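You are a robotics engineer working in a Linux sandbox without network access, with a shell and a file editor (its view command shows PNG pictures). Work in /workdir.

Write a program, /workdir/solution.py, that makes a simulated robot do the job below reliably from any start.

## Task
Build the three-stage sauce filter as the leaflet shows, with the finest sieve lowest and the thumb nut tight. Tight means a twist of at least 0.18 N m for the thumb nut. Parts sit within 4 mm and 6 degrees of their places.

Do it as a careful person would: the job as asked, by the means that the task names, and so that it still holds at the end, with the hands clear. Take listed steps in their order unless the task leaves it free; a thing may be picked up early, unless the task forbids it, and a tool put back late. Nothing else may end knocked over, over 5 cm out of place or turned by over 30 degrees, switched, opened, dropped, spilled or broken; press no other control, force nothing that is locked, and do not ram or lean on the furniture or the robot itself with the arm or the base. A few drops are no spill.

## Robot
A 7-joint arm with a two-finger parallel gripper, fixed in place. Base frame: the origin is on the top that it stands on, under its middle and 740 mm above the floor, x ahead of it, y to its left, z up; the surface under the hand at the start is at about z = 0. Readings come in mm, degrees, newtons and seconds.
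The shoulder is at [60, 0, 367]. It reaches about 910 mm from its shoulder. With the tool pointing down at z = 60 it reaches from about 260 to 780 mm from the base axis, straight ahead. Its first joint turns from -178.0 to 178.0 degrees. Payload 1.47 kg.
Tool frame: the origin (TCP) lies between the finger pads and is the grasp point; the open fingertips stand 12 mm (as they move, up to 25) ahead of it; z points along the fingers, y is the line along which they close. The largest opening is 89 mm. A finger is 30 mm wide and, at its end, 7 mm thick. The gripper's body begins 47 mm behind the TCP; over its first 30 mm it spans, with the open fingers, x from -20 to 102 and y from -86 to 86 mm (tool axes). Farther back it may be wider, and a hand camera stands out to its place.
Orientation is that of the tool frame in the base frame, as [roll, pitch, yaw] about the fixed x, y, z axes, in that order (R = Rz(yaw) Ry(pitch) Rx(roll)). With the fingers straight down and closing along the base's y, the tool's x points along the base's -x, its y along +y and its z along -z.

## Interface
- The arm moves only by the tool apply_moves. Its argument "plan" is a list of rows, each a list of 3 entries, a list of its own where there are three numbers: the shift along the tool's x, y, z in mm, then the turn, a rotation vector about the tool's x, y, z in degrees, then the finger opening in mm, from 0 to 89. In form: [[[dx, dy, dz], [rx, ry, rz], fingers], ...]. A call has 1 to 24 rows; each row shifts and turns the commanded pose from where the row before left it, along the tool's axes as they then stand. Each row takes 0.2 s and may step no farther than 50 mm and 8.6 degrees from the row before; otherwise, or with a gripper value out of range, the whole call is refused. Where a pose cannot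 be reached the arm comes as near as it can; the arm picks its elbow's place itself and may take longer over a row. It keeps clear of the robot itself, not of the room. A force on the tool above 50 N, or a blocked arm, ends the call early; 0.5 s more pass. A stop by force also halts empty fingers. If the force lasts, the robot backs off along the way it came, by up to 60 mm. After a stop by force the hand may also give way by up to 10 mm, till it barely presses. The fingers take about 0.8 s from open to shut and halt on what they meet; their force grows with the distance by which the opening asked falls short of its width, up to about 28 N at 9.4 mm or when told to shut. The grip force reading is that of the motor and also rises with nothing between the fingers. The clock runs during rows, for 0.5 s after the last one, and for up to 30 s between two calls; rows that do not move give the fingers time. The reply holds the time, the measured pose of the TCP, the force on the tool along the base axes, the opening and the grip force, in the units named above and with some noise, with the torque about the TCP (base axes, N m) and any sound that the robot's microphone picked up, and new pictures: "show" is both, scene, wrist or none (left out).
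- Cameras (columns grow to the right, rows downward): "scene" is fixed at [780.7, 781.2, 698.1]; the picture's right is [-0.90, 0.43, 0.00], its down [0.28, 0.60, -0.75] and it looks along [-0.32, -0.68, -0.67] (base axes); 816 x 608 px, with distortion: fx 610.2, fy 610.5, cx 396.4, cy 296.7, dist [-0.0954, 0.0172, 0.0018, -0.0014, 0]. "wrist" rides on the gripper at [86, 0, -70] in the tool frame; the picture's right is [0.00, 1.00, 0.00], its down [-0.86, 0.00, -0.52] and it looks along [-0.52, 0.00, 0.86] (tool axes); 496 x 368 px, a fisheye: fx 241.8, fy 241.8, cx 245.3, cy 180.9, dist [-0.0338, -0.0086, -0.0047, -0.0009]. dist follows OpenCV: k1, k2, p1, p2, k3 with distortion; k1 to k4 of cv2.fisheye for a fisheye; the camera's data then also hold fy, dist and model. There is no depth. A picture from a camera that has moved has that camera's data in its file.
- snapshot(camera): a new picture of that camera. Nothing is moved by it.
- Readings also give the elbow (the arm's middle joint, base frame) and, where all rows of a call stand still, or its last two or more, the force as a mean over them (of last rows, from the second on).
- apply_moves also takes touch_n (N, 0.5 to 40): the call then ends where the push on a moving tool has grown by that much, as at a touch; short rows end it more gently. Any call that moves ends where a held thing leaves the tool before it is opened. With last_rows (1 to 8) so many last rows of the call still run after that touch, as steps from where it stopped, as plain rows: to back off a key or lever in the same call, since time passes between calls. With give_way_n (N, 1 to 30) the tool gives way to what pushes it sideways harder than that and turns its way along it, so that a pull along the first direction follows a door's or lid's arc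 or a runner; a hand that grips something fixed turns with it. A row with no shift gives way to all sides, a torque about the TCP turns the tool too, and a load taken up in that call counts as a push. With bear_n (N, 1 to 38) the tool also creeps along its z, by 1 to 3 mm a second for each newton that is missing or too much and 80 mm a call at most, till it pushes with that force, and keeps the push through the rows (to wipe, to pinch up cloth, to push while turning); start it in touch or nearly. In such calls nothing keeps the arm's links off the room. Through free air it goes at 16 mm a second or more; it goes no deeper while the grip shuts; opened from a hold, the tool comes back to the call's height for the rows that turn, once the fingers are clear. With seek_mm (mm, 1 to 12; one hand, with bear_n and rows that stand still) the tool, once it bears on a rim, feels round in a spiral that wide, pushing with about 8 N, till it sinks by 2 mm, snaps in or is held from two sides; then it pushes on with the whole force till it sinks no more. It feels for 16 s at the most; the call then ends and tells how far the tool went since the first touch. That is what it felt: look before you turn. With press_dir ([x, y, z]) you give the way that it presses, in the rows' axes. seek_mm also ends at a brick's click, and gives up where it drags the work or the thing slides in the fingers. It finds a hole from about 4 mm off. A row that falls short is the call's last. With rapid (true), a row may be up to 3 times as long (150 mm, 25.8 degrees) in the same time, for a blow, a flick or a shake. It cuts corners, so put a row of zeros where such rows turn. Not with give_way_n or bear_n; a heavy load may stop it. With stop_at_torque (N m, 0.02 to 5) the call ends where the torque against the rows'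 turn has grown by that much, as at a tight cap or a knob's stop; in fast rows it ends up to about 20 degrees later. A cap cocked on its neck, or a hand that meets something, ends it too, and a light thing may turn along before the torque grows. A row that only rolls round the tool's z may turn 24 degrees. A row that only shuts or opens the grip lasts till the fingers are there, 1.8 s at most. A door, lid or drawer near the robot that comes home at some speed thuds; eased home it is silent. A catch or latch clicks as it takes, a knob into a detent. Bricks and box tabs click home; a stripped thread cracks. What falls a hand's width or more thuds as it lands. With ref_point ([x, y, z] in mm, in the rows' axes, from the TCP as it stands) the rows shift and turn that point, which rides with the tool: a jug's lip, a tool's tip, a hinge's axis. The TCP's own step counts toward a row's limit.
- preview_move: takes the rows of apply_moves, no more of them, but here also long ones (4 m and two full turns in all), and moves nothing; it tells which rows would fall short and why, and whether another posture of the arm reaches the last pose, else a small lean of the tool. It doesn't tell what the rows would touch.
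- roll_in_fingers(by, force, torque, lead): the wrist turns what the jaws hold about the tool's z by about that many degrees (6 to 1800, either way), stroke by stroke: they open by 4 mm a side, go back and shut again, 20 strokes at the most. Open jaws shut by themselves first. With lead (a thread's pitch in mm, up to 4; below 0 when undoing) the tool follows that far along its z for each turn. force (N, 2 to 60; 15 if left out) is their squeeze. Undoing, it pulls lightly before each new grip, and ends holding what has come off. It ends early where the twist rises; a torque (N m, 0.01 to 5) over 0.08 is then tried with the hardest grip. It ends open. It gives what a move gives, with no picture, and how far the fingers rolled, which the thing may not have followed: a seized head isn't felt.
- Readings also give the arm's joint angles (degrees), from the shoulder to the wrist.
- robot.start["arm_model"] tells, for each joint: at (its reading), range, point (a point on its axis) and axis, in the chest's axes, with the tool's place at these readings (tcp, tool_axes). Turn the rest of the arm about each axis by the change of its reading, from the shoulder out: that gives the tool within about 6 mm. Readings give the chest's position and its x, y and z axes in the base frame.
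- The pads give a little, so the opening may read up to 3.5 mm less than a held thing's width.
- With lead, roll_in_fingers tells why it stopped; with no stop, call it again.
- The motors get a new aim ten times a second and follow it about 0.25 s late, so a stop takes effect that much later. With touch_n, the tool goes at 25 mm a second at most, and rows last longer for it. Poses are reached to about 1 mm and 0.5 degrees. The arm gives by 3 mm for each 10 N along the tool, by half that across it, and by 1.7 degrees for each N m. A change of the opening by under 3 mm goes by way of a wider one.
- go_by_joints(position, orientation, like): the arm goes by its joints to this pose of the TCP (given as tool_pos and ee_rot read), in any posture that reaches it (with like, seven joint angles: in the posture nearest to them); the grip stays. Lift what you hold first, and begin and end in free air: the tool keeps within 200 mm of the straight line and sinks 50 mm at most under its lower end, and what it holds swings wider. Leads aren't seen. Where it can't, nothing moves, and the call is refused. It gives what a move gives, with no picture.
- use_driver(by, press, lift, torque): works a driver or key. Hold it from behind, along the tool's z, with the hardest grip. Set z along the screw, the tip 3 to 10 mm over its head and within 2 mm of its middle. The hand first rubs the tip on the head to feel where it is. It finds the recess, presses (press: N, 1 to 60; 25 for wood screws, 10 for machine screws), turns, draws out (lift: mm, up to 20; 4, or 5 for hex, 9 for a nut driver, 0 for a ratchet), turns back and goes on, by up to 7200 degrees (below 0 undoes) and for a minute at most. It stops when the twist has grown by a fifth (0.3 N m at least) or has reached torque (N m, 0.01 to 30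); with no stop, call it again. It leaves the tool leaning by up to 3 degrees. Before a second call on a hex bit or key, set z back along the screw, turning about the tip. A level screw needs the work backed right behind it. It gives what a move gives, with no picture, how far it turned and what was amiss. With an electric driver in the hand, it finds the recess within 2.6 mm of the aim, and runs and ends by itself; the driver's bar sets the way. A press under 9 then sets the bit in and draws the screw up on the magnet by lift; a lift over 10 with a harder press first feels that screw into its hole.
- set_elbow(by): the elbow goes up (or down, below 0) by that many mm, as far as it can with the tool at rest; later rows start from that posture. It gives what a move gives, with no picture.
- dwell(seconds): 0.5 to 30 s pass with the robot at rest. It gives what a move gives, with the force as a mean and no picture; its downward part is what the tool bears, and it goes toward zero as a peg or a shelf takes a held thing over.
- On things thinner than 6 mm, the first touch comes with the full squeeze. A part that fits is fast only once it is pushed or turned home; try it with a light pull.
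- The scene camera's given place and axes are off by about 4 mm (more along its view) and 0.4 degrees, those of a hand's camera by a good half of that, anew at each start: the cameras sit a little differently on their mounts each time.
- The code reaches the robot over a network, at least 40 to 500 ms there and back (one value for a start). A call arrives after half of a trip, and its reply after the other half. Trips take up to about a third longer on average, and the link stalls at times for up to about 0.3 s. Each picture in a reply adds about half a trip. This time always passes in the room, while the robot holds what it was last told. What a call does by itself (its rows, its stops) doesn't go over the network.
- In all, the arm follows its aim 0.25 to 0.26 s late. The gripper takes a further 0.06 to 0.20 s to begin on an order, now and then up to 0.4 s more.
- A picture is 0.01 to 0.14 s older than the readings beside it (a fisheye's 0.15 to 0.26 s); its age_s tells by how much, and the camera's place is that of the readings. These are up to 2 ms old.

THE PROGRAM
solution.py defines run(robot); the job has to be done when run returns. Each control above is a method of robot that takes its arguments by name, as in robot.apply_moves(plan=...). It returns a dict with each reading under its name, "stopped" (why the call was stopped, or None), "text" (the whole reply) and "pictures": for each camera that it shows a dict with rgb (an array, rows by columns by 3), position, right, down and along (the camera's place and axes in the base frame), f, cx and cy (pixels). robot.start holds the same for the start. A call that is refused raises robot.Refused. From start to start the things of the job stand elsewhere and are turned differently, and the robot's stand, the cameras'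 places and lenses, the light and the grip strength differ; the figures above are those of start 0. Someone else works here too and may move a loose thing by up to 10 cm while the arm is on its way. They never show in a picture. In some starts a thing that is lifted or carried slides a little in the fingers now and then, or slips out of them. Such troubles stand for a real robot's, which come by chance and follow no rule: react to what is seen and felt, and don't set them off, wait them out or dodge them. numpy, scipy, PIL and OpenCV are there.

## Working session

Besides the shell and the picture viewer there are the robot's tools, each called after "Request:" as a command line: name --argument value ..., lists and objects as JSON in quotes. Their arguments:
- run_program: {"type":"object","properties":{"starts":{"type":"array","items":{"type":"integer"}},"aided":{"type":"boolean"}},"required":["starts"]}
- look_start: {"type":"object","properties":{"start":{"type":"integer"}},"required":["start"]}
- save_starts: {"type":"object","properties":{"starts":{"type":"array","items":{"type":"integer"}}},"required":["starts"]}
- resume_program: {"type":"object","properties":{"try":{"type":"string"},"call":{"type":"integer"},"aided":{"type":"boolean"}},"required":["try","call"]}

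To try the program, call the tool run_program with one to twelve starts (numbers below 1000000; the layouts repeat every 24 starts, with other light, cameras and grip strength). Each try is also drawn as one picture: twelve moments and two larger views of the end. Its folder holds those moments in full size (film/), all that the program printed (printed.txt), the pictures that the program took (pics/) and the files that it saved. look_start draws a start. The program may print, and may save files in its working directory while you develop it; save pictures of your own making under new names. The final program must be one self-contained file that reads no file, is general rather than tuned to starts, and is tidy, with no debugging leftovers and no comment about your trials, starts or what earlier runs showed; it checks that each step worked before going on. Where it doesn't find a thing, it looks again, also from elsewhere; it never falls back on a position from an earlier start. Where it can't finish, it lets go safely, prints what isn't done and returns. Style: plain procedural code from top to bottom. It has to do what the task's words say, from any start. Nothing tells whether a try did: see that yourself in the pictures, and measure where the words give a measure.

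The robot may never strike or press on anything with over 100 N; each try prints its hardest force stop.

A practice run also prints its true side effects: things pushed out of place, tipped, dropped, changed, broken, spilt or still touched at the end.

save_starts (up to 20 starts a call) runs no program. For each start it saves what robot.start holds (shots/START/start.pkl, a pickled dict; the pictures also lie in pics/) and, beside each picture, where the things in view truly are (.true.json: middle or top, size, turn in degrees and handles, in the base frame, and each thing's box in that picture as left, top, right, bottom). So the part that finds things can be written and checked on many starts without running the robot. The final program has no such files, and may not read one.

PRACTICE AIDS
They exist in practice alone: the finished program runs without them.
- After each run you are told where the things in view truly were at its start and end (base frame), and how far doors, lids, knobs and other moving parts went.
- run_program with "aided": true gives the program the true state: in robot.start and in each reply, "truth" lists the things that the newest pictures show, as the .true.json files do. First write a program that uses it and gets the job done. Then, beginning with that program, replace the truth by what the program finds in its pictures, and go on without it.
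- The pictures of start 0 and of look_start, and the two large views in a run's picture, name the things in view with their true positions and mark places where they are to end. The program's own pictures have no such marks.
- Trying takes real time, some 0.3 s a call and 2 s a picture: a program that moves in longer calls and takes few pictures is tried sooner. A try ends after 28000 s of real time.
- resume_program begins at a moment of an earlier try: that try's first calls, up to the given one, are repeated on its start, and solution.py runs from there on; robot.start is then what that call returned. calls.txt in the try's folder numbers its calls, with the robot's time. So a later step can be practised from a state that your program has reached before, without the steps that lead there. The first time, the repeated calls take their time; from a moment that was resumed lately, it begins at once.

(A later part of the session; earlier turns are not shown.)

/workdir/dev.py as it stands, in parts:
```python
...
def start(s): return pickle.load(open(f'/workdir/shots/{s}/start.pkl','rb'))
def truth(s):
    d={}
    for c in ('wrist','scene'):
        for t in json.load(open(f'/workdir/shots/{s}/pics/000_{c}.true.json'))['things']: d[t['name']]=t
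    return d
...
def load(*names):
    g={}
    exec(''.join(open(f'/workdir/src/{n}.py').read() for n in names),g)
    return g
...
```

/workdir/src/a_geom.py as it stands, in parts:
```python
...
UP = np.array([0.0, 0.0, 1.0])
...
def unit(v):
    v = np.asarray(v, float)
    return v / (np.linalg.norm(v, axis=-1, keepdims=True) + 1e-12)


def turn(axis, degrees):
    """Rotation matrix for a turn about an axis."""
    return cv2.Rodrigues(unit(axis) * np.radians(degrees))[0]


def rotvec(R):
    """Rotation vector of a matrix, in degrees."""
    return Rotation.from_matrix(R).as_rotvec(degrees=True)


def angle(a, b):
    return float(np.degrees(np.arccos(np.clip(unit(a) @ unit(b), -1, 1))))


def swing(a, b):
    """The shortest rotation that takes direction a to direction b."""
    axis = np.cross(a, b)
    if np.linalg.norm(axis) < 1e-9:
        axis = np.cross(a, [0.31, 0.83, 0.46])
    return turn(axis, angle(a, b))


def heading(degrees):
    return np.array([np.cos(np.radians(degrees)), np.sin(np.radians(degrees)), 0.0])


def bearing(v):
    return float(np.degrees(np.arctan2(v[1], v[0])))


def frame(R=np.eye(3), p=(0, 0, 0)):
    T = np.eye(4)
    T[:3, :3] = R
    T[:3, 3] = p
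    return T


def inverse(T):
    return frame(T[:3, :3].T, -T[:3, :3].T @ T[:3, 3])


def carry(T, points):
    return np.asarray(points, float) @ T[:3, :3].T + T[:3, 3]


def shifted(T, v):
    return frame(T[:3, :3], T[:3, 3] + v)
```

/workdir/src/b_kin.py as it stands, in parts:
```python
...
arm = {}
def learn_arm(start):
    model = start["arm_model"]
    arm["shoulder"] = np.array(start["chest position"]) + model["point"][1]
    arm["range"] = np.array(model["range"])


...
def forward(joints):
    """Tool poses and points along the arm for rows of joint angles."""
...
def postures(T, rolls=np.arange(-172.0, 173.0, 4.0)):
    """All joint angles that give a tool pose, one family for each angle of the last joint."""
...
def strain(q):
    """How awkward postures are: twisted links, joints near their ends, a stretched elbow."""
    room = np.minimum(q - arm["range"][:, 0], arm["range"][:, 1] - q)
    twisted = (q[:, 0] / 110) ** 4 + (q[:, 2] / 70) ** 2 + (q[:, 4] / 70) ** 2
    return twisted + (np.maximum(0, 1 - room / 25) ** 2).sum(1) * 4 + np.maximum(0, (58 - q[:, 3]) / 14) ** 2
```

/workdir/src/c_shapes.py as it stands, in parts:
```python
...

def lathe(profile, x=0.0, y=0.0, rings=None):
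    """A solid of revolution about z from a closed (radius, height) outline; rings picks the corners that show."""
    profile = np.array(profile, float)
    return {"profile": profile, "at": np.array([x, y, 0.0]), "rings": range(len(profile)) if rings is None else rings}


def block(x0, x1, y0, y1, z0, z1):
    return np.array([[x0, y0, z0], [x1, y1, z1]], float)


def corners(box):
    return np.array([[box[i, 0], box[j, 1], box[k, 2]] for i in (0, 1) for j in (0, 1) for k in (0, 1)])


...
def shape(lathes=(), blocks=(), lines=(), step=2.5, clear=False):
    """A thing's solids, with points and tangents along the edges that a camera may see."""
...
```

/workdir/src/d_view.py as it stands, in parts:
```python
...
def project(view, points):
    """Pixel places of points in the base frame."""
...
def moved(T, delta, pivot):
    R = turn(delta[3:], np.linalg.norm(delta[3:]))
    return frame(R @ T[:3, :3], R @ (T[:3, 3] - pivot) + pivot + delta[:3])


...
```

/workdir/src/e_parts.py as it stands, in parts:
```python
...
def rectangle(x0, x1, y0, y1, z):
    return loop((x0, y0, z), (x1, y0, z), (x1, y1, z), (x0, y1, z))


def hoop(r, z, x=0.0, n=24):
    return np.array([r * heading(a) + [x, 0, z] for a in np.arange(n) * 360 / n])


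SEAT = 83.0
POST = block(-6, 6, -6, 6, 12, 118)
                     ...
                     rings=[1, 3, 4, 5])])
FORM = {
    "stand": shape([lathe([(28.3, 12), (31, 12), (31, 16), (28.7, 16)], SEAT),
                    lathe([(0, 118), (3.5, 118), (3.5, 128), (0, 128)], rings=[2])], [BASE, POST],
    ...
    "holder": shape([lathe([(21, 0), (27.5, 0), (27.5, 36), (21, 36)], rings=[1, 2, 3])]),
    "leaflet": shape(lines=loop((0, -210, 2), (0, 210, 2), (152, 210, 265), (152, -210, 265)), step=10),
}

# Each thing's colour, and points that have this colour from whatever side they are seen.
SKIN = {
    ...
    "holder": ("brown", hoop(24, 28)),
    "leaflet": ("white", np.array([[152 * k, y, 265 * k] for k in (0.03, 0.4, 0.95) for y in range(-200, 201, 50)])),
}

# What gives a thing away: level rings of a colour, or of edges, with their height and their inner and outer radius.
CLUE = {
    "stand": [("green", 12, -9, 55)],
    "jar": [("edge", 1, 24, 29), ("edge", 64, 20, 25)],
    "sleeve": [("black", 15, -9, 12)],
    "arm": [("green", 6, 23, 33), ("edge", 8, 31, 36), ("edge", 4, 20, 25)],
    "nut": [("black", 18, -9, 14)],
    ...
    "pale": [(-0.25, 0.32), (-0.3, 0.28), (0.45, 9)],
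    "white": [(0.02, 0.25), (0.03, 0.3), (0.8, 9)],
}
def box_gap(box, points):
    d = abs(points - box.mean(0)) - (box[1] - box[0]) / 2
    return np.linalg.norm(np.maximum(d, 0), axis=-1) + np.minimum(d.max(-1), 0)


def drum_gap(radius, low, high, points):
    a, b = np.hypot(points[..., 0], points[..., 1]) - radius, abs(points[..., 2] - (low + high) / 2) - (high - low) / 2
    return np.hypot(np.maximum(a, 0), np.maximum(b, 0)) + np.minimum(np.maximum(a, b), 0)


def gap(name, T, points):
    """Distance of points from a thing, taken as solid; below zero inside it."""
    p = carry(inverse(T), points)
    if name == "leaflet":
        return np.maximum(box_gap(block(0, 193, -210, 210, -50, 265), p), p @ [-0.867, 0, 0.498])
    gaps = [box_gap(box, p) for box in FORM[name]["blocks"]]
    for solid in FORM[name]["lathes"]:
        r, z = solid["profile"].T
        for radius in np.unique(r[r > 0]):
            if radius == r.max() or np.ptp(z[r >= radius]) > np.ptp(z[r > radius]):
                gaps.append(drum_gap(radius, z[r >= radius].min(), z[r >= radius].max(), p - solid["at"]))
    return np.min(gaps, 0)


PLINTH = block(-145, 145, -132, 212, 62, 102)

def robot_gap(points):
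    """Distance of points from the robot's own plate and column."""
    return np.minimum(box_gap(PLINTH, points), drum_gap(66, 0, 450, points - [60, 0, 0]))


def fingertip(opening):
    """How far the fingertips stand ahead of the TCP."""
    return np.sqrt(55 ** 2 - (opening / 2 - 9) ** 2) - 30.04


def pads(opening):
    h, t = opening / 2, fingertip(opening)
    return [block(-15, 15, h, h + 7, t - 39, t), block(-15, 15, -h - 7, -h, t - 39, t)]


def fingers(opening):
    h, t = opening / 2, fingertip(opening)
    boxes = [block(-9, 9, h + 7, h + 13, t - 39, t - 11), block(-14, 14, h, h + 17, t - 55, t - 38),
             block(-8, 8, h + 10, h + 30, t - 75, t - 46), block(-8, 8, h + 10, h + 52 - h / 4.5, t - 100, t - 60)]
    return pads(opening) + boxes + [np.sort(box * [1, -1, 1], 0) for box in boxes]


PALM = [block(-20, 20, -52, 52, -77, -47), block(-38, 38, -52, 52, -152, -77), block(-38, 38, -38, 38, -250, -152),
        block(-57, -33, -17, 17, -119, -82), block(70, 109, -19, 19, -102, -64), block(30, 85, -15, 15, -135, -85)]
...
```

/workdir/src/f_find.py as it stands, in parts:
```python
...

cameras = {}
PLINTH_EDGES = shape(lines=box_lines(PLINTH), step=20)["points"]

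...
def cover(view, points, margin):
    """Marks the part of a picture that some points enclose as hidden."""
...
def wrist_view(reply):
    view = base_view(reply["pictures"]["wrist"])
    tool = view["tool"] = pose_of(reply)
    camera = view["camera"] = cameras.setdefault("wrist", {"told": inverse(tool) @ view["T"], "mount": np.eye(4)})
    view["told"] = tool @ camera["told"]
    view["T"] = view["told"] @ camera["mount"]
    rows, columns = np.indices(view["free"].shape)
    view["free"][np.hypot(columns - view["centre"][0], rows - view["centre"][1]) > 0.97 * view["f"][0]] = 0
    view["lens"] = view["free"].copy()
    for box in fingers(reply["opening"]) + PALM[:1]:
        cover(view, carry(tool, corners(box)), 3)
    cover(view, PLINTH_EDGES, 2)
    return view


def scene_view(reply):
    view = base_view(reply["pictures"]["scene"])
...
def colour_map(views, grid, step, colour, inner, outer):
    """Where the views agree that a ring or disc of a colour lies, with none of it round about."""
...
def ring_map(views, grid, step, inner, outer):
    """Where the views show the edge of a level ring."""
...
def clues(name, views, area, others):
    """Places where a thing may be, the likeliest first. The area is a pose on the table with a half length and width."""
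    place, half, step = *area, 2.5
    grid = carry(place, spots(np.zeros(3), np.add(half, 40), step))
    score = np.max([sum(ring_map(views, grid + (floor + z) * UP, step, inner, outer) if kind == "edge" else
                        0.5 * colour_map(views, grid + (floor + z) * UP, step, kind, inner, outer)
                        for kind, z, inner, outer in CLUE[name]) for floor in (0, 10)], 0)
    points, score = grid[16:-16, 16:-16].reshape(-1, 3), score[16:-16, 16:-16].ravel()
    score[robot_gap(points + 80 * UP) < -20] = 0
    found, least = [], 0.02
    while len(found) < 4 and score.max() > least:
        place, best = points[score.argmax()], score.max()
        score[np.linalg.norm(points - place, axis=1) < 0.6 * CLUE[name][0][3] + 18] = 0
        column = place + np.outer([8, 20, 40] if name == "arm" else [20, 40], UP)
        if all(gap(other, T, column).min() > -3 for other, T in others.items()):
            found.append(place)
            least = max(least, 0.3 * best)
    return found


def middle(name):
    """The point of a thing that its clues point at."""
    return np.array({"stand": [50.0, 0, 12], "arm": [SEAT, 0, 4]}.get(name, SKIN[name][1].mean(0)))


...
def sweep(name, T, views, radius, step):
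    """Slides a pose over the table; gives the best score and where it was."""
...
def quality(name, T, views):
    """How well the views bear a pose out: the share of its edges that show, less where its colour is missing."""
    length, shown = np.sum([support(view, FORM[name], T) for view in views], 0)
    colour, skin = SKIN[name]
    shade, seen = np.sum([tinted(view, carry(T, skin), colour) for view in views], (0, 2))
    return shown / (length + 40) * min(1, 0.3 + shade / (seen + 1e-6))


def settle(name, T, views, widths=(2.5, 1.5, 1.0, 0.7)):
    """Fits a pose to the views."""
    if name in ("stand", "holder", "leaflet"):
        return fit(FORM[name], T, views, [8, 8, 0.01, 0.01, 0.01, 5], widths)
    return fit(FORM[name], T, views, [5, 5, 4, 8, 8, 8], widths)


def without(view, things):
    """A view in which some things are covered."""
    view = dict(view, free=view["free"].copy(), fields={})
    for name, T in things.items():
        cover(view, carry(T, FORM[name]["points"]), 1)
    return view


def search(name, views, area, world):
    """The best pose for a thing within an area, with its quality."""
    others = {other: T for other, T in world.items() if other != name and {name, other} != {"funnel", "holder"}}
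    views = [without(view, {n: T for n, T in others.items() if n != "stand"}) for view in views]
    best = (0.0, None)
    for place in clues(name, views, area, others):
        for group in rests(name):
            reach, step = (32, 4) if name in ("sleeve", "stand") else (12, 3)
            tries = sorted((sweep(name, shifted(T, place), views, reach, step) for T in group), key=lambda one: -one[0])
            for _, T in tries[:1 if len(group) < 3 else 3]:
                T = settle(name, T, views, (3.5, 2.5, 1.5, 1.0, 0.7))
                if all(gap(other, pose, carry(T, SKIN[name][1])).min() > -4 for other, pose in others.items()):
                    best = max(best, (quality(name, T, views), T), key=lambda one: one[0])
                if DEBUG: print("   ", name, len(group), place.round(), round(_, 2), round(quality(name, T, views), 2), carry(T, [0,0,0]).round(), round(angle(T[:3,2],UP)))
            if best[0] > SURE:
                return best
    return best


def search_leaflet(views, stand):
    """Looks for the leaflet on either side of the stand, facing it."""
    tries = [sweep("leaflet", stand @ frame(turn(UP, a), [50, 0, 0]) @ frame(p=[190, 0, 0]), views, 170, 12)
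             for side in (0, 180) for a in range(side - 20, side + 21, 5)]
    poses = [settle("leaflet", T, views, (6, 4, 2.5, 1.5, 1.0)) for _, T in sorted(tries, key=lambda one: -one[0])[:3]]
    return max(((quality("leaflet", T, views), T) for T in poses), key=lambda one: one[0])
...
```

```bash
cd /workdir; python3 - <<'E'
s=open('src/e_parts.py').read()
s=s.replace('''FORM = {
''','''BOARD = shape(blocks=[block(-95, 95, -140, 140, 0, 10)], lines=rectangle(-95, 95, -140, 140, 10), step=8)
FORM = {
''')
s=s.replace('''step=10),
}''','''step=10),
    "left board": BOARD,
    "right board": BOARD,
}''')
s=s.replace('''for y in range(-200, 201, 50)])),
}''','''for y in range(-200, 201, 50)])),
    "left board": ("wood", hoop(80, 10)),
    "right board": ("wood", hoop(80, 10)),
}''')
s=s.replace('''    "white": [''','''    "wood": [(0.12, 0.35), (-0.35, -0.02), (0.5, 9)],
    "white": [''')
a=s.index('def gap(name'); b=s.index('PLINTH =')
s=s[:a]+'''def gap(name, T, points):
    """Distance of points from a thing, taken as solid; below zero inside it."""
    p = carry(inverse(T), points)
    if name == "leaflet":
        return np.maximum(box_gap(block(0, 193, -210, 210, -50, 265), p), p @ [-0.867, 0, 0.498])
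    gaps = [box_gap(box, p) for box in FORM[name]["blocks"]]
    gaps += [drum_gap(*drum, p - solid["at"]) for solid in FORM[name]["lathes"] for drum in solid["drums"]]
    return np.min(gaps, 0)


'''+s[b:]
open('src/e_parts.py','w').write(s)
s=open('src/c_shapes.py').read()
s=s.replace('''    profile = np.array(profile, float)
    return {"profile": profile, "at": np.array([x, y, 0.0]), "rings": range(len(profile)) if rings is None else rings}''','''    profile = np.array(profile, float)
    r, z = profile.T
    spans = {(z[r >= radius].min(), z[r >= radius].max()): radius for radius in np.unique(r)}
    return {"profile": profile, "at": np.array([x, 0.0, 0.0]), "rings": range(len(profile)) if rings is None else rings,
            "drums": [(radius, *span) for span, radius in spans.items()]}''').replace('def lathe(profile, x=0.0, y=0.0, rings=None)','def lathe(profile, x=0.0, rings=None)')
open('src/c_shapes.py','w').write(s)

s=open('src/f_find.py').read()
a=s.index('    score = np.max([sum(ring_map'); b=s.index('    points, score = grid[16')
s=s[:a]+'''    score = 0
    for kind, z, inner, outer in CLUE[name]:
        maps = [ring_map(views, grid + (floor + z) * UP, step, inner, outer) if kind == "edge" else
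                0.5 * colour_map(views, grid + (floor + z) * UP, step, kind, inner, outer) for floor in (0, 10)]
        best = np.max(maps, 0).astype(np.float32)
        score = score + 0.4 * best + 0.6 * cv2.dilate(best, np.ones((7, 7)))
'''+s[b:]
s=s.replace("while len(found) < 4 and","while len(found) < (6 if name == \"jar\" else 4) and")
s=s.replace('''    for name, T in things.items():
        cover(view, carry(T, FORM[name]["points"]), 1)
    return view''','''    for name, T in things.items():
        if name == "stand":
            cover(view, carry(T, corners(POST)), 1)
            for seat in np.round(project(view, carry(T, hoop(30, 14, SEAT, 48)))).astype(np.int32)[None]:
                cv2.polylines(view["free"], [seat], True, 0, 4)
        elif "board" not in name:
            cover(view, carry(T, FORM[name]["points"]), 1)
    return view''')
s=s.replace('''    views = [without(view, {n: T for n, T in others.items() if n != "stand"}) for view in views]''','''    views = [without(view, others) for view in views]''')
s=s.replace('''    if name in ("stand", "holder", "leaflet"):
        return fit''','''    if name not in ORDER:
        return fit''')
a=s.index('def search_leaflet'); b=s.index('DEBUG=0')
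s=s[:a]+'''def search_flat(name, views, guesses, radius):
    """The best pose for a large thing that stands level, near one of some guesses and turned little from it."""
    tries = [sweep(name, guess @ frame(turn(UP, a)), views, radius, 12) for guess in guesses for a in range(-20, 21, 5)]
    poses = [settle(name, T, views, (6, 4, 2.5, 1.5, 1.0)) for _, T in sorted(tries, key=lambda one: -one[0])[:3]]
    return max(((quality(name, T, views), T) for T in poses), key=lambda one: one[0])
'''+s[b:]
s=s.replace('''cameras = {}
''','''ORDER = ["jar", "sleeve", "arm", "nut", "funnel", "blue", "yellow", "red", "cup", "plate", "lid"]
cameras = {}
''')
s=s.replace('''    cover(view, PLINTH_EDGES, 2)
    return view


def spots''','''    links = forward(reply["joint angles"])[1][0]
    for a, b in zip([arm["shoulder"] * [1, 1, 0.3], arm["shoulder"], *links], [arm["shoulder"], *links]):
        cover(view, np.vstack([end + hoop(55, z, n=8) for end in (a, b) for z in (-35, 35)]), 2)
    cover(view, PLINTH_EDGES, 2)
    return view


def spots''')
open('src/f_find.py','w').write(s)
E
cat > src/g_plan.py <<'E'


# ---------------------------------------------------------------- planning

# Each part's mate, where its origin ends in the mate's axes, and how far it goes in.
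JOINT = {
    "jar": ("stand", (SEAT, 0, 12), 4), "sleeve": ("stand", (0, 0, 12), 116), "arm": ("stand", (0, 0, 94), 34),
    "nut": ("stand", (0, 0, 120), 8), "funnel": ("arm", (SEAT, 0, -26), 34), "blue": ("funnel", (0, 0, 45), 7),
    "yellow": ("blue", (0, 0, 18), 7), "red": ("yellow", (0, 0, 18), 7), "cup": ("red", (0, 0, 18), 7),
    "plate": ("cup", (0, 0, 8), 35), "lid": ("cup", (0, 0, 36), 7),
}

# Each part's width in the fingers, the height of the fingertips on it, how much higher they go when the hand leans,
# and how far the hand may lean as it fits the part.
GRIP = {
    "jar": (54, 28, 0, 60), "sleeve": (26.4, 56, 0, 60), "arm": (26, 10, 6, 40), "nut": (33, 10, 6, 0),
    "funnel": (58, 38, 11, 40), "blue": (58, 11, 7, 40), "yellow": (58, 11, 7, 40), "red": (58, 11, 7, 40),
    "cup": (58, 22, 0, 60), "plate": (13, 18, 0, 10), "lid": (20, 13, 14, 30),
}
HOVER = 90.0
world = {}


def skin_points(boxes, step):
    """Points all over some boxes."""
    points = []
    for box in boxes:
        axes = [np.linspace(low, high, int(np.ceil((high - low) / step)) + 1) for low, high in box.T]
        grid = np.stack(np.meshgrid(*axes), -1).reshape(-1, 3)
        points.append(grid[box_gap(box, grid) > -0.01])
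    return np.vstack(points)


PALM_POINTS = skin_points(PALM, 20)


def hand_points(opening):
    return np.vstack([skin_points(pads(opening), 7.5), skin_points(fingers(opening)[2:], 14), PALM_POINTS])


def room(points, skip=()):
    """The least distance of points from the table, the robot's base and all things but some."""
    points = points.reshape(-1, 3)
    least = min(points[:, 2].min() + 1, robot_gap(points).min() - 3)
    for name, T in world.items():
        if name not in skip:
            near = points[np.linalg.norm(points - T[:3, 3], axis=1) < np.linalg.norm(FORM[name]["points"], axis=1).max() + 45]
            least = min(least, gap(name, T, near).min(initial=least))
    return min(least, 40)


def link_room(joints):
    """The least distance of the arm's links from the table and the things on it."""
    links = forward(joints)[1].reshape(-1, 3)
    return min([links[:, 2].min()] + [gap(name, T, links).min() for name, T in world.items()]) - 52


def posture(T, near, weight=1 / 150):
    """The best joint angles for a pose and their cost; None and infinity if it is out of reach."""
    q = postures(T)
    if not len(q):
        return None, np.inf
    cost = strain(q) + (((q - near) * weight) ** 2).sum(1)
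    return q[cost.argmin()], cost.min()


def landing(T, rise, near):
    """Joint angles from which the tool comes down to a pose by a rise, and their cost."""
    low, cost = posture(T, near, 1 / 200)
    if low is None:
        return None, np.inf
    high, more = posture(shifted(T, rise), low, 1 / 60)
    return high, (cost + more) / 2


def hold(name, azimuth, lean, higher):
    """The tool's pose in a part's axes for one way of holding it."""
    width, height, extra, _ = GRIP[name]
    R = turn(UP, azimuth) @ np.diag([1.0, -1, -1]) @ turn([0, 1, 0], lean)
    return frame(R, (height + higher + extra * abs(np.sin(np.radians(lean)))) * UP - fingertip(width) * R[:, 2])


def way_in(T):
    """The direction, nearest to straight up, in which the open fingers pass a part."""
    return unit(UP - T[2, 1] * T[:3, 1])


def cramped(distance, least):
    return np.inf if distance < least else 6 / (distance - least + 1) - 6 / (41 - least)


def gape(name, wide):
    """The opening with which the fingers come to a part (wide) or leave it."""
    return min(89.0, GRIP[name][0] + (20 if wide else 6 if name == "plate" else 10))


def pick_room(name, T):
    points = hand_points(gape(name, True))
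    way = [carry(shifted(T, rise * way_in(T)), points) for rise in (0, 25, 55, HOVER)]
    return room(np.vstack(way + [carry(T, skin_points(pads(GRIP[name][0]), 7.5))]), [name])


def place_cost(name, T, rise, near):
    """What it costs to bring a held part down to a tool pose; also gives the joint angles to start from."""
    joints, cost = landing(T, rise * UP, near)
    if joints is None or link_room(joints) < 15:
        return np.inf, None
    points = hand_points(gape(name, False))
    way = [carry(shifted(T, z * UP), points) for z in np.linspace(0, max(rise, 60), 4)]
    return cost + cramped(room(np.vstack(way), [name, "cup"] if name == "plate" else [name]), 1.5), joints


def best_place(name, grip, goal, rise, near):
    """The best way to turn a held part about its upright axis at a goal: cost, the part's pose, joint angles."""
    turns = [0] if name == "arm" and rise > 40 else range(0, 360, 15)
    poses = [goal @ frame(turn(UP, a)) for a in turns]
    best = (np.inf, None, None)
    for least, T in sorted(((landing(T @ grip, rise * UP, near)[1], T) for T in poses), key=lambda one: one[0]):
        if least >= best[0]:
            break
        cost, joints = place_cost(name, T @ grip, rise, near)
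        best = min(best, (cost, T, joints), key=lambda one: one[0])
    return best


def upright(name, T):
    """A round part's pose, turned so that its y axis is level; a pose that is all but level is made level."""
    if angle(T[:3, 2], UP) < 2.5:
        pivot = carry(T, middle(name))
        T = moved(T, np.r_[0, 0, 0, rotvec(swing(T[:3, 2], UP))], pivot)
    if name == "arm" or T[2, 2] > 0.9999:
        return T
    y = unit(np.cross(UP, T[:3, 2]))
    return frame(np.array([np.cross(y, T[:3, 2]), y, T[:3, 2]]).T, T[:3, 3])


def best_pick(name, goal, rise, most_lean, near, banned):
    """The best way to take a part so that it can be put at a goal: cost, the tool's pose, joint angles above it."""
    poses = [upright(name, world[name])]
    if name == "sleeve":
        poses.append(poses[0] @ frame(turn([0, 1, 0], 180), [0, 0, 82]))
    options = []
    for T in poses:
        for azimuth in range(0, 360, 90 if name == "arm" else 15):
            for lean in range(-most_lean, most_lean + 1, 10):
                tool = T @ hold(name, azimuth, lean, 0)
                if tool[2, 2] < -0.35 and not any(np.abs(tool - old)[:3, :3].max() < 0.15 for old in banned):
                    joints, cost = landing(tool, HOVER * way_in(tool), near)
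                    options += [(cost + (lean / 25) ** 2 + higher / 3, T, (azimuth, lean, higher), joints)
                                for higher in (0, 3)]
    best, places = (np.inf, None, None), {}
    for cost, T, way, joints in sorted(options, key=lambda one: one[0]):
        if cost + min(places.values(), default=0) * 0.5 >= best[0] or cost > 25:
            break
        tool = T @ hold(name, *way)
        cost += cramped(min(pick_room(name, tool), link_room(joints) - 10), 2.5)
        if cost < best[0]:
            key = way if name == "arm" else way[1:]
            if key not in places:
                places[key] = best_place(name, hold(name, *way), goal, rise, near)[0]
            best = min(best, (cost + places[key], tool, joints), key=lambda one: one[0])
    return best


def seat(name):
    """Where a part belongs, going by its mate's pose."""
    mate, offset, depth = JOINT[name]
    mouth = carry(world[mate], np.add(offset, depth * UP))
    return frame(turn(UP, bearing(world["stand"][:3, 0])), mouth - depth * UP)


def free_spot(name):
    """A place on the table or a board, in easy reach and clear of everything, where a part can stand for a while."""
    size = np.linalg.norm(FORM[name]["points"][:, :2], axis=1).max()
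    places = carry(world["stand"], spots(np.array([50.0, 0, 0]), (190, 380), 15)).reshape(-1, 3)
    edge = np.min([np.full(len(places), 99.0)] + [box_gap(block(-95, 95, -140, 140, -999, 999), carry(inverse(T), places))
                                                  for other, T in world.items() if "board" in other], 0)
    places[:, 2] = np.where(edge < 0, 10, 0)
    clear = np.min([gap(other, T, places + z * UP) for other, T in world.items() for z in (10, 40, 110)
                    if other != name and "board" not in other], 0) - size
    reach = np.linalg.norm(places - arm["shoulder"] * [1, 1, 0], axis=1)
    score = np.minimum(clear, 70) - abs(reach - 450) / 4 - np.linalg.norm(places - world[name][:3, 3], axis=1) / 20
    score[(edge > -size - 5) & (edge < size + 25)] = -np.inf
    return frame(p=places[score.argmax()])


def path_room(stops, points, skip):
    """The least clearance on a way that goes straight in the joints from stop to stop, and how far it sags."""
    least = np.inf
    for a, b in zip(stops, stops[1:]):
        q = np.linspace(a, b, int(np.abs(b - a).max() / 6) + 3)
        poses = forward(q)[0]
        tcp = poses[:, :3, 3]
        stray = np.linalg.norm(tcp - np.linspace(tcp[0], tcp[-1], len(q)), axis=1).max()
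        if tcp[:, 2].min() < min(tcp[0, 2], tcp[-1, 2]) - 40 or stray > 170:
            return -np.inf
        least = min(least, link_room(q), room(np.array([carry(T, points) for T in poses[1:-1]]), skip))
    return least


def route(start, end, points, skip):
    """Joint angles to pass through on the way to a posture; the shoulder lifts the hand over what is in between."""
    wanted = min(30, *(room(carry(T, points), skip) - 3 for T in forward([start, end])[0]))
    lifts = [np.array([0, -a, 0, 0, 0, 0, 0.0]) for a in (8, 16, 26, 38)]
    mid = (start + end) / 2
    ways = [[]] + [via for lift in lifts for via in ([mid + lift], [end + lift], [start + lift])]
    ways += [via for lift in lifts for via in ([start + lift, end + lift], [start + lift, mid + lift, end + lift])]
    best = (-np.inf, [mid + lifts[2]])
    for via in ways:
        best = max(best, (path_room([start, *via, end], points, skip), via), key=lambda one: one[0])
        if best[0] >= wanted:
            break
    return best[1] + [end]
E
cat > t9.py <<'E'
from dev import *
import time
G=load('a_geom','b_kin','c_shapes','d_view','e_parts','f_find','g_plan'); globals().update(G)
NM={'stand':'sieve stand','blue':'fine blue sieve','yellow':'medium yellow sieve','red':'coarse red sieve','arm':'ring arm','sleeve':'long sleeve','lid':'feed cup lid','plate':'splash plate','nut':'thumb nut','funnel':'steel funnel','cup':'feed cup','jar':'catch jar'}
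def truth_world(s):
    tr=truth(s); w={}
    st=tr['sieve stand']; sc=np.array(st['centre'])*[1,1,0]; far=heading(st['yaw']+90); far=far*np.sign(far@(sc-[60,0,0]))
    for k,n in enumerate(('funnel board','sieve board')):
        if n in tr: w[('left','right')[k]+' board']=frame(turn(UP,tr[n]['yaw']+90),np.array(tr[n]['centre'])*[1,1,0])
    t=tr.get('filter leaflet')
    w['leaflet']=frame(turn(UP,t['yaw']+90),np.array(t['centre'])*[1,1,0])@frame(p=[-96.5,0,0]) if t else frame(turn(UP,bearing(far)),sc+far*150)
    for n,m in NM.items():
        t=tr[m]; c=np.array(t['centre']); R=turn(UP,t['yaw']-90)
        if t['tilt']>30: R=turn(heading(t['yaw']),t['tilt'])
        p=FORM[n]['points']; w[n]=frame(R,c-R@((p.max(0)+p.min(0))/2))
    return w
if __name__=='__main__':
  for s in eval(sys.argv[1]):
    learn_arm(start(s)); world.clear(); world.update(truth_world(s)); q=np.array([0,0,0,110,0,60,0.]); out=[]; t0=time.time()
    for n in ORDER:
        goal=seat(n); rise=JOINT[n][2]+25
        c,tool,j=best_pick(n,goal,rise,GRIP[n][3],q,[])
        tag=''
        if c>12:
            c2,tool2,j2=best_pick(n,free_spot(n),30,60,q,[]); tag=f' aside({c2:.1f})'
            if tool is None: tool,j=tool2,j2
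        if tool is None: out.append(n+' NONE'); world[n]=goal; continue
        g=inverse(world[n])@tool; r1=route(q,j,hand_points(89),[])
        pc,T,j2=best_place(n,g,goal,rise,j)
        r2=route(j,j2,np.vstack([hand_points(GRIP[n][0]),carry(inverse(g),FORM[n]['points'][::6])]),[n]) if j2 is not None else []
        out.append(f"{n} {c:.1f}{tag} l{angle(-tool[:3,2],UP):.0f} r{pick_room(n,tool):.0f} h{len(r1)}{len(r2)}")
        world[n]=goal; q=j2 if j2 is not None else j
    print(s,'%.0fs'%(time.time()-t0),' | '.join(out),flush=True)
E
export OMP_NUM_THREADS=1 OPENBLAS_NUM_THREADS=1; (python3 t9.py "range(12)" > o1.txt 2>&1 & python3 t9.py "range(12,24)" > o2.txt 2>&1; wait); cat o1.txt o2.txt
```

```text
0 11s jar 1.2 l20 r23 h12 | sleeve 0.7 l0 r37 h21 | arm 1.2 l0 r10 h11 | nut 0.9 l0 r11 h12 | funnel 1.0 l0 r40 h11 | blue 2.3 l20 r9 h22 | yellow 1.4 l0 r11 h22 | red 2.1 l10 r11 h22 | cup 0.7 l0 r20 h22 | plate 1.7 l10 r16 h22 | lid 1.6 l10 r12 h22
1 11s jar 2.1 l30 r21 h12 | sleeve 0.9 l10 r40 h21 | arm 1.0 l10 r19 h11 | nut 0.5 l0 r22 h11 | funnel 1.0 l0 r40 h22 | blue 2.1 l10 r10 h12 | yellow 1.3 l0 r11 h22 | red 1.4 l10 r11 h22 | cup 1.1 l10 r20 h22 | plate 0.6 l0 r18 h22 | lid 1.3 l0 r14 h22
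2 11s jar 1.2 l20 r23 h12 | sleeve 0.7 l0 r40 h21 | arm NONE | nut 0.9 l0 r11 h11 | funnel 1.0 l0 r40 h11 | blue 2.4 l20 r9 h11 | yellow 2.4 l20 r10 h22 | red 2.2 l20 r9 h22 | cup 0.9 l10 r17 h22 | plate 0.7 l0 r18 h22 | lid 1.6 l10 r14 h22
3 10s jar 0.6 l10 r25 h12 | sleeve 0.7 l0 r40 h21 | arm 1.5 l0 r8 h11 | nut 0.9 l0 r11 h22 | funnel 1.0 l0 r40 h21 | blue 3.4 l30 r7 h12 | yellow 1.6 l10 r10 h22 | red 2.7 l20 r10 h22 | cup 0.7 l0 r23 h22 | plate 1.1 l10 r16 h22 | lid 1.5 l0 r14 h22
4 17s jar 3.2 l30 r20 h12 | sleeve 12.4 aside(12.3) l30 r7 h42 | arm 3.1 l0 r6 h12 | nut 1.1 l0 r11 h21 | funnel 2.4 l20 r39 h21 | blue 1.8 l10 r10 h11 | yellow 1.6 l0 r11 h22 | red 1.7 l10 r10 h22 | cup 0.7 l0 r23 h11 | plate inf aside(1.8) l20 r14 h11 | lid 1.5 l0 r14 h22
5 12s jar 2.6 l30 r20 h12 | sleeve 0.7 l0 r36 h22 | arm 1.8 l10 r8 h12 | nut 1.3 l0 r7 h12 | funnel 1.1 l0 r38 h22 | blue 1.9 l10 r10 h11 | yellow 1.2 l0 r12 h22 | red 1.2 l0 r11 h22 | cup 3.1 l30 r8 h21 | plate 1.0 l10 r16 h22 | lid 1.5 l0 r14 h22
6 14s jar 2.0 l30 r30 h12 | sleeve 0.7 l0 r40 h22 | arm 1.0 l10 r19 h12 | nut inf aside(5.2) l23 r6 h12 | funnel 1.0 l0 r40 h12 | blue 2.9 l20 r9 h21 | yellow 1.7 l10 r10 h12 | red 1.3 l0 r12 h22 | cup 0.8 l10 r20 h22 | plate 0.6 l0 r18 h22 | lid 1.3 l0 r14 h22
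7 10s jar 0.7 l10 r25 h12 | sleeve 0.8 l0 r19 h21 | arm 2.0 l10 r9 h11 | nut 1.2 l0 r11 h11 | funnel 1.0 l0 r40 h12 | blue 1.3 l0 r12 h22 | yellow 2.5 l20 r10 h22 | red 2.8 l30 r18 h22 | cup 1.4 l20 r24 h22 | plate 1.1 l10 r27 h22 | lid 1.4 l10 r23 h22
8 11s jar 2.0 l30 r31 h12 | sleeve 0.9 l0 r25 h22 | arm 3.2 l30 r11 h12 | nut NONE | funnel 1.0 l0 r40 h21 | blue 1.4 l0 r12 h22 | yellow 1.3 l0 r11 h22 | red 2.3 l20 r9 h22 | cup 1.5 l20 r17 h22 | plate 0.9 l0 r18 h22 | lid 1.3 l0 r14 h22
9 11s jar 1.2 l20 r23 h12 | sleeve 0.7 l0 r40 h21 | arm 2.7 l20 r7 h12 | nut 0.9 l0 r11 h12 | funnel 1.1 l0 r28 h11 | blue 3.9 l30 r7 h11 | yellow 1.5 l10 r10 h22 | red 2.6 l20 r9 h22 | cup 0.7 l0 r18 h22 | plate 0.9 l10 r16 h22 | lid 1.4 l0 r14 h22
10 14s jar 2.3 l30 r20 h12 | sleeve 8.3 l47 r10 h40 | arm 1.8 l10 r8 h21 | nut NONE | funnel 1.2 l0 r38 h12 | blue 1.4 l10 r21 h11 | yellow 0.9 l0 r22 h22 | red 0.9 l0 r22 h22 | cup 1.7 l20 r24 h11 | plate 0.5 l0 r29 h11 | lid 1.3 l10 r22 h12
11 12s jar 2.2 l30 r30 h12 | sleeve 9.3 l33 r4 h22 | arm 1.4 l10 r19 h12 | nut 0.8 l0 r12 h22 | funnel 1.0 l0 r40 h21 | blue 3.4 l20 r9 h11 | yellow 1.7 l10 r11 h22 | red 1.7 l10 r10 h22 | cup 0.9 l10 r20 h22 | plate 0.6 l0 r18 h22 | lid 1.4 l0 r14 h23
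12 9s jar 1.2 l20 r24 h12 | sleeve 0.7 l0 r40 h21 | arm 0.8 l0 r21 h11 | nut 1.1 l0 r10 h11 | funnel 1.0 l0 r40 h21 | blue 3.4 l30 r18 h11 | yellow 1.3 l10 r21 h22 | red 1.7 l20 r20 h22 | cup 0.9 l10 r27 h22 | plate 0.8 l10 r27 h22 | lid 1.3 l10 r25 h22
13 12s jar 2.4 l30 r20 h11 | sleeve 5.0 l33 r14 h23 | arm 1.9 l10 r8 h11 | nut 0.9 l0 r11 h11 | funnel 1.2 l10 r37 h11 | blue 1.2 l0 r12 h11 | yellow 1.2 l0 r11 h22 | red 2.2 l10 r10 h11 | cup 2.9 l30 r9 h11 | plate 0.5 l0 r19 h22 | lid 1.3 l0 r14 h22
14 10s jar 0.6 l0 r24 h11 | sleeve 0.7 l0 r36 h21 | arm 3.7 l20 r7 h12 | nut 0.9 l0 r11 h12 | funnel 1.0 l0 r40 h11 | blue 1.8 l20 r20 h11 | yellow 1.0 l0 r18 h22 | red 1.8 l20 r20 h22 | cup 0.6 l0 r23 h22 | plate 0.6 l0 r29 h22 | lid 2.3 l20 r15 h22
15 12s jar 1.1 l20 r32 h12 | sleeve 0.7 l0 r40 h21 | arm 0.8 l0 r21 h11 | nut inf aside(1.6) l10 r10 h11 | funnel 1.0 l0 r40 h21 | blue 3.6 l30 r7 h11 | yellow 1.6 l10 r10 h22 | red 2.3 l20 r9 h22 | cup 0.8 l0 r17 h22 | plate 0.7 l0 r18 h22 | lid 1.4 l0 r11 h22
16 10s jar 0.3 l0 r39 h12 | sleeve 2.2 l54 r17 h22 | arm 1.0 l0 r18 h11 | nut 0.9 l0 r12 h12 | funnel 1.2 l10 r40 h11 | blue 1.5 l10 r11 h12 | yellow 2.5 l20 r9 h22 | red 3.8 l30 r7 h22 | cup 1.4 l10 r20 h22 | plate 1.3 l10 r16 h22 | lid 1.6 l10 r14 h22
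17 10s jar 2.6 l30 r20 h12 | sleeve 0.8 l10 r37 h22 | arm 1.8 l0 r10 h12 | nut 0.9 l0 r11 h22 | funnel 1.3 l10 r39 h22 | blue 1.4 l10 r21 h11 | yellow 0.9 l0 r22 h22 | red 1.1 l0 r20 h21 | cup 1.9 l20 r23 h11 | plate 0.7 l10 r27 h12 | lid 1.2 l0 r21 h12
18 9s jar 0.6 l10 r25 h12 | sleeve 0.8 l10 r32 h22 | arm 5.7 l30 r5 h11 | nut 1.0 l0 r11 h22 | funnel 1.0 l0 r40 h21 | blue 4.4 l30 r7 h11 | yellow 1.6 l10 r10 h22 | red 2.5 l20 r9 h22 | cup 1.0 l10 r19 h22 | plate 1.3 l10 r16 h22 | lid 1.4 l0 r14 h22
19 11s jar 0.6 l10 r25 h12 | sleeve 0.7 l0 r38 h21 | arm 1.2 l0 r10 h11 | nut inf aside(6.1) l27 r6 h22 | funnel 1.4 l10 r35 h11 | blue 4.3 l30 r7 h11 | yellow 1.7 l20 r20 h12 | red 1.6 l20 r20 h22 | cup 1.2 l20 r28 h22 | plate 0.8 l0 r19 h22 | lid 1.2 l0 r25 h22
20 10s jar 2.6 l30 r11 h12 | sleeve 0.9 l10 r40 h21 | arm 1.9 l20 r12 h12 | nut 1.0 l0 r10 h22 | funnel 1.0 l0 r38 h21 | blue 4.5 l30 r7 h11 | yellow 1.6 l10 r10 h22 | red 2.7 l20 r7 h22 | cup 1.6 l20 r17 h22 | plate 1.0 l10 r17 h22 | lid 1.7 l10 r14 h22
21 11s jar 0.6 l0 r21 h12 | sleeve 0.7 l0 r33 h22 | arm 1.6 l10 r8 h11 | nut inf aside(6.1) l26 r5 h12 | funnel 1.2 l0 r40 h21 | blue 3.7 l30 r8 h22 | yellow 1.5 l10 r12 h22 | red 2.9 l30 r18 h22 | cup 1.6 l20 r28 h22 | plate 1.9 l10 r27 h22 | lid 1.9 l10 r19 h22
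22 13s jar 1.2 l20 r24 h12 | sleeve 0.7 l0 r40 h21 | arm 0.8 l0 r21 h11 | nut inf aside(3.5) l33 r9 h22 | funnel 1.1 l0 r40 h22 | blue 3.5 l30 r7 h11 | yellow 1.6 l10 r10 h22 | red 2.2 l20 r9 h22 | cup 0.8 l10 r21 h22 | plate 0.9 l0 r14 h22 | lid 1.6 l10 r14 h22
23 10s jar 2.4 l30 r28 h11 | sleeve 0.9 l0 r36 h21 | arm 1.1 l10 r19 h11 | nut 0.6 l0 r22 h11 | funnel 1.2 l10 r39 h11 | blue 0.9 l0 r22 h11 | yellow 0.9 l0 r21 h22 | red 0.9 l0 r22 h22 | cup 1.2 l20 r28 h21 | plate inf aside(2.4) l30 r16 h22 | lid 1.1 l0 r25 h22
```

```bash
cd /workdir; ls; ls src runs | head -80; wc -l src/*
```

```text
__pycache__
dev.py
geo1.py
geo2.py
geo3.py
geo4.py
geo5.py
kin_test.py
my
o1.txt
o2.txt
pics
runs
shots
solution.py
src
start0
t1.py
t2.py
t3.py
t4.py
t5.py
t6.py
t7.py
t8.py
t9.py
runs:
002_start1
004_start15
005_start19
006_start0
007_start21
008_start21
009_start0
009_start1
009_start10
009_start11
009_start13
009_start14
009_start16
009_start19
009_start21
009_start4
009_start6
009_start8

src:
a_geom.py
b_kin.py
c_shapes.py
d_view.py
e_parts.py
f_find.py
g_plan.py
x_hand.py
x_show.py
x_t.py
z_log.py
   61 src/a_geom.py
   74 src/b_kin.py
  100 src/c_shapes.py
  177 src/d_view.py
  149 src/e_parts.py
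  223 src/f_find.py
  213 src/g_plan.py
   24 src/x_hand.py
   53 src/x_show.py
   71 src/x_t.py
   21 src/z_log.py
 1166 total
```

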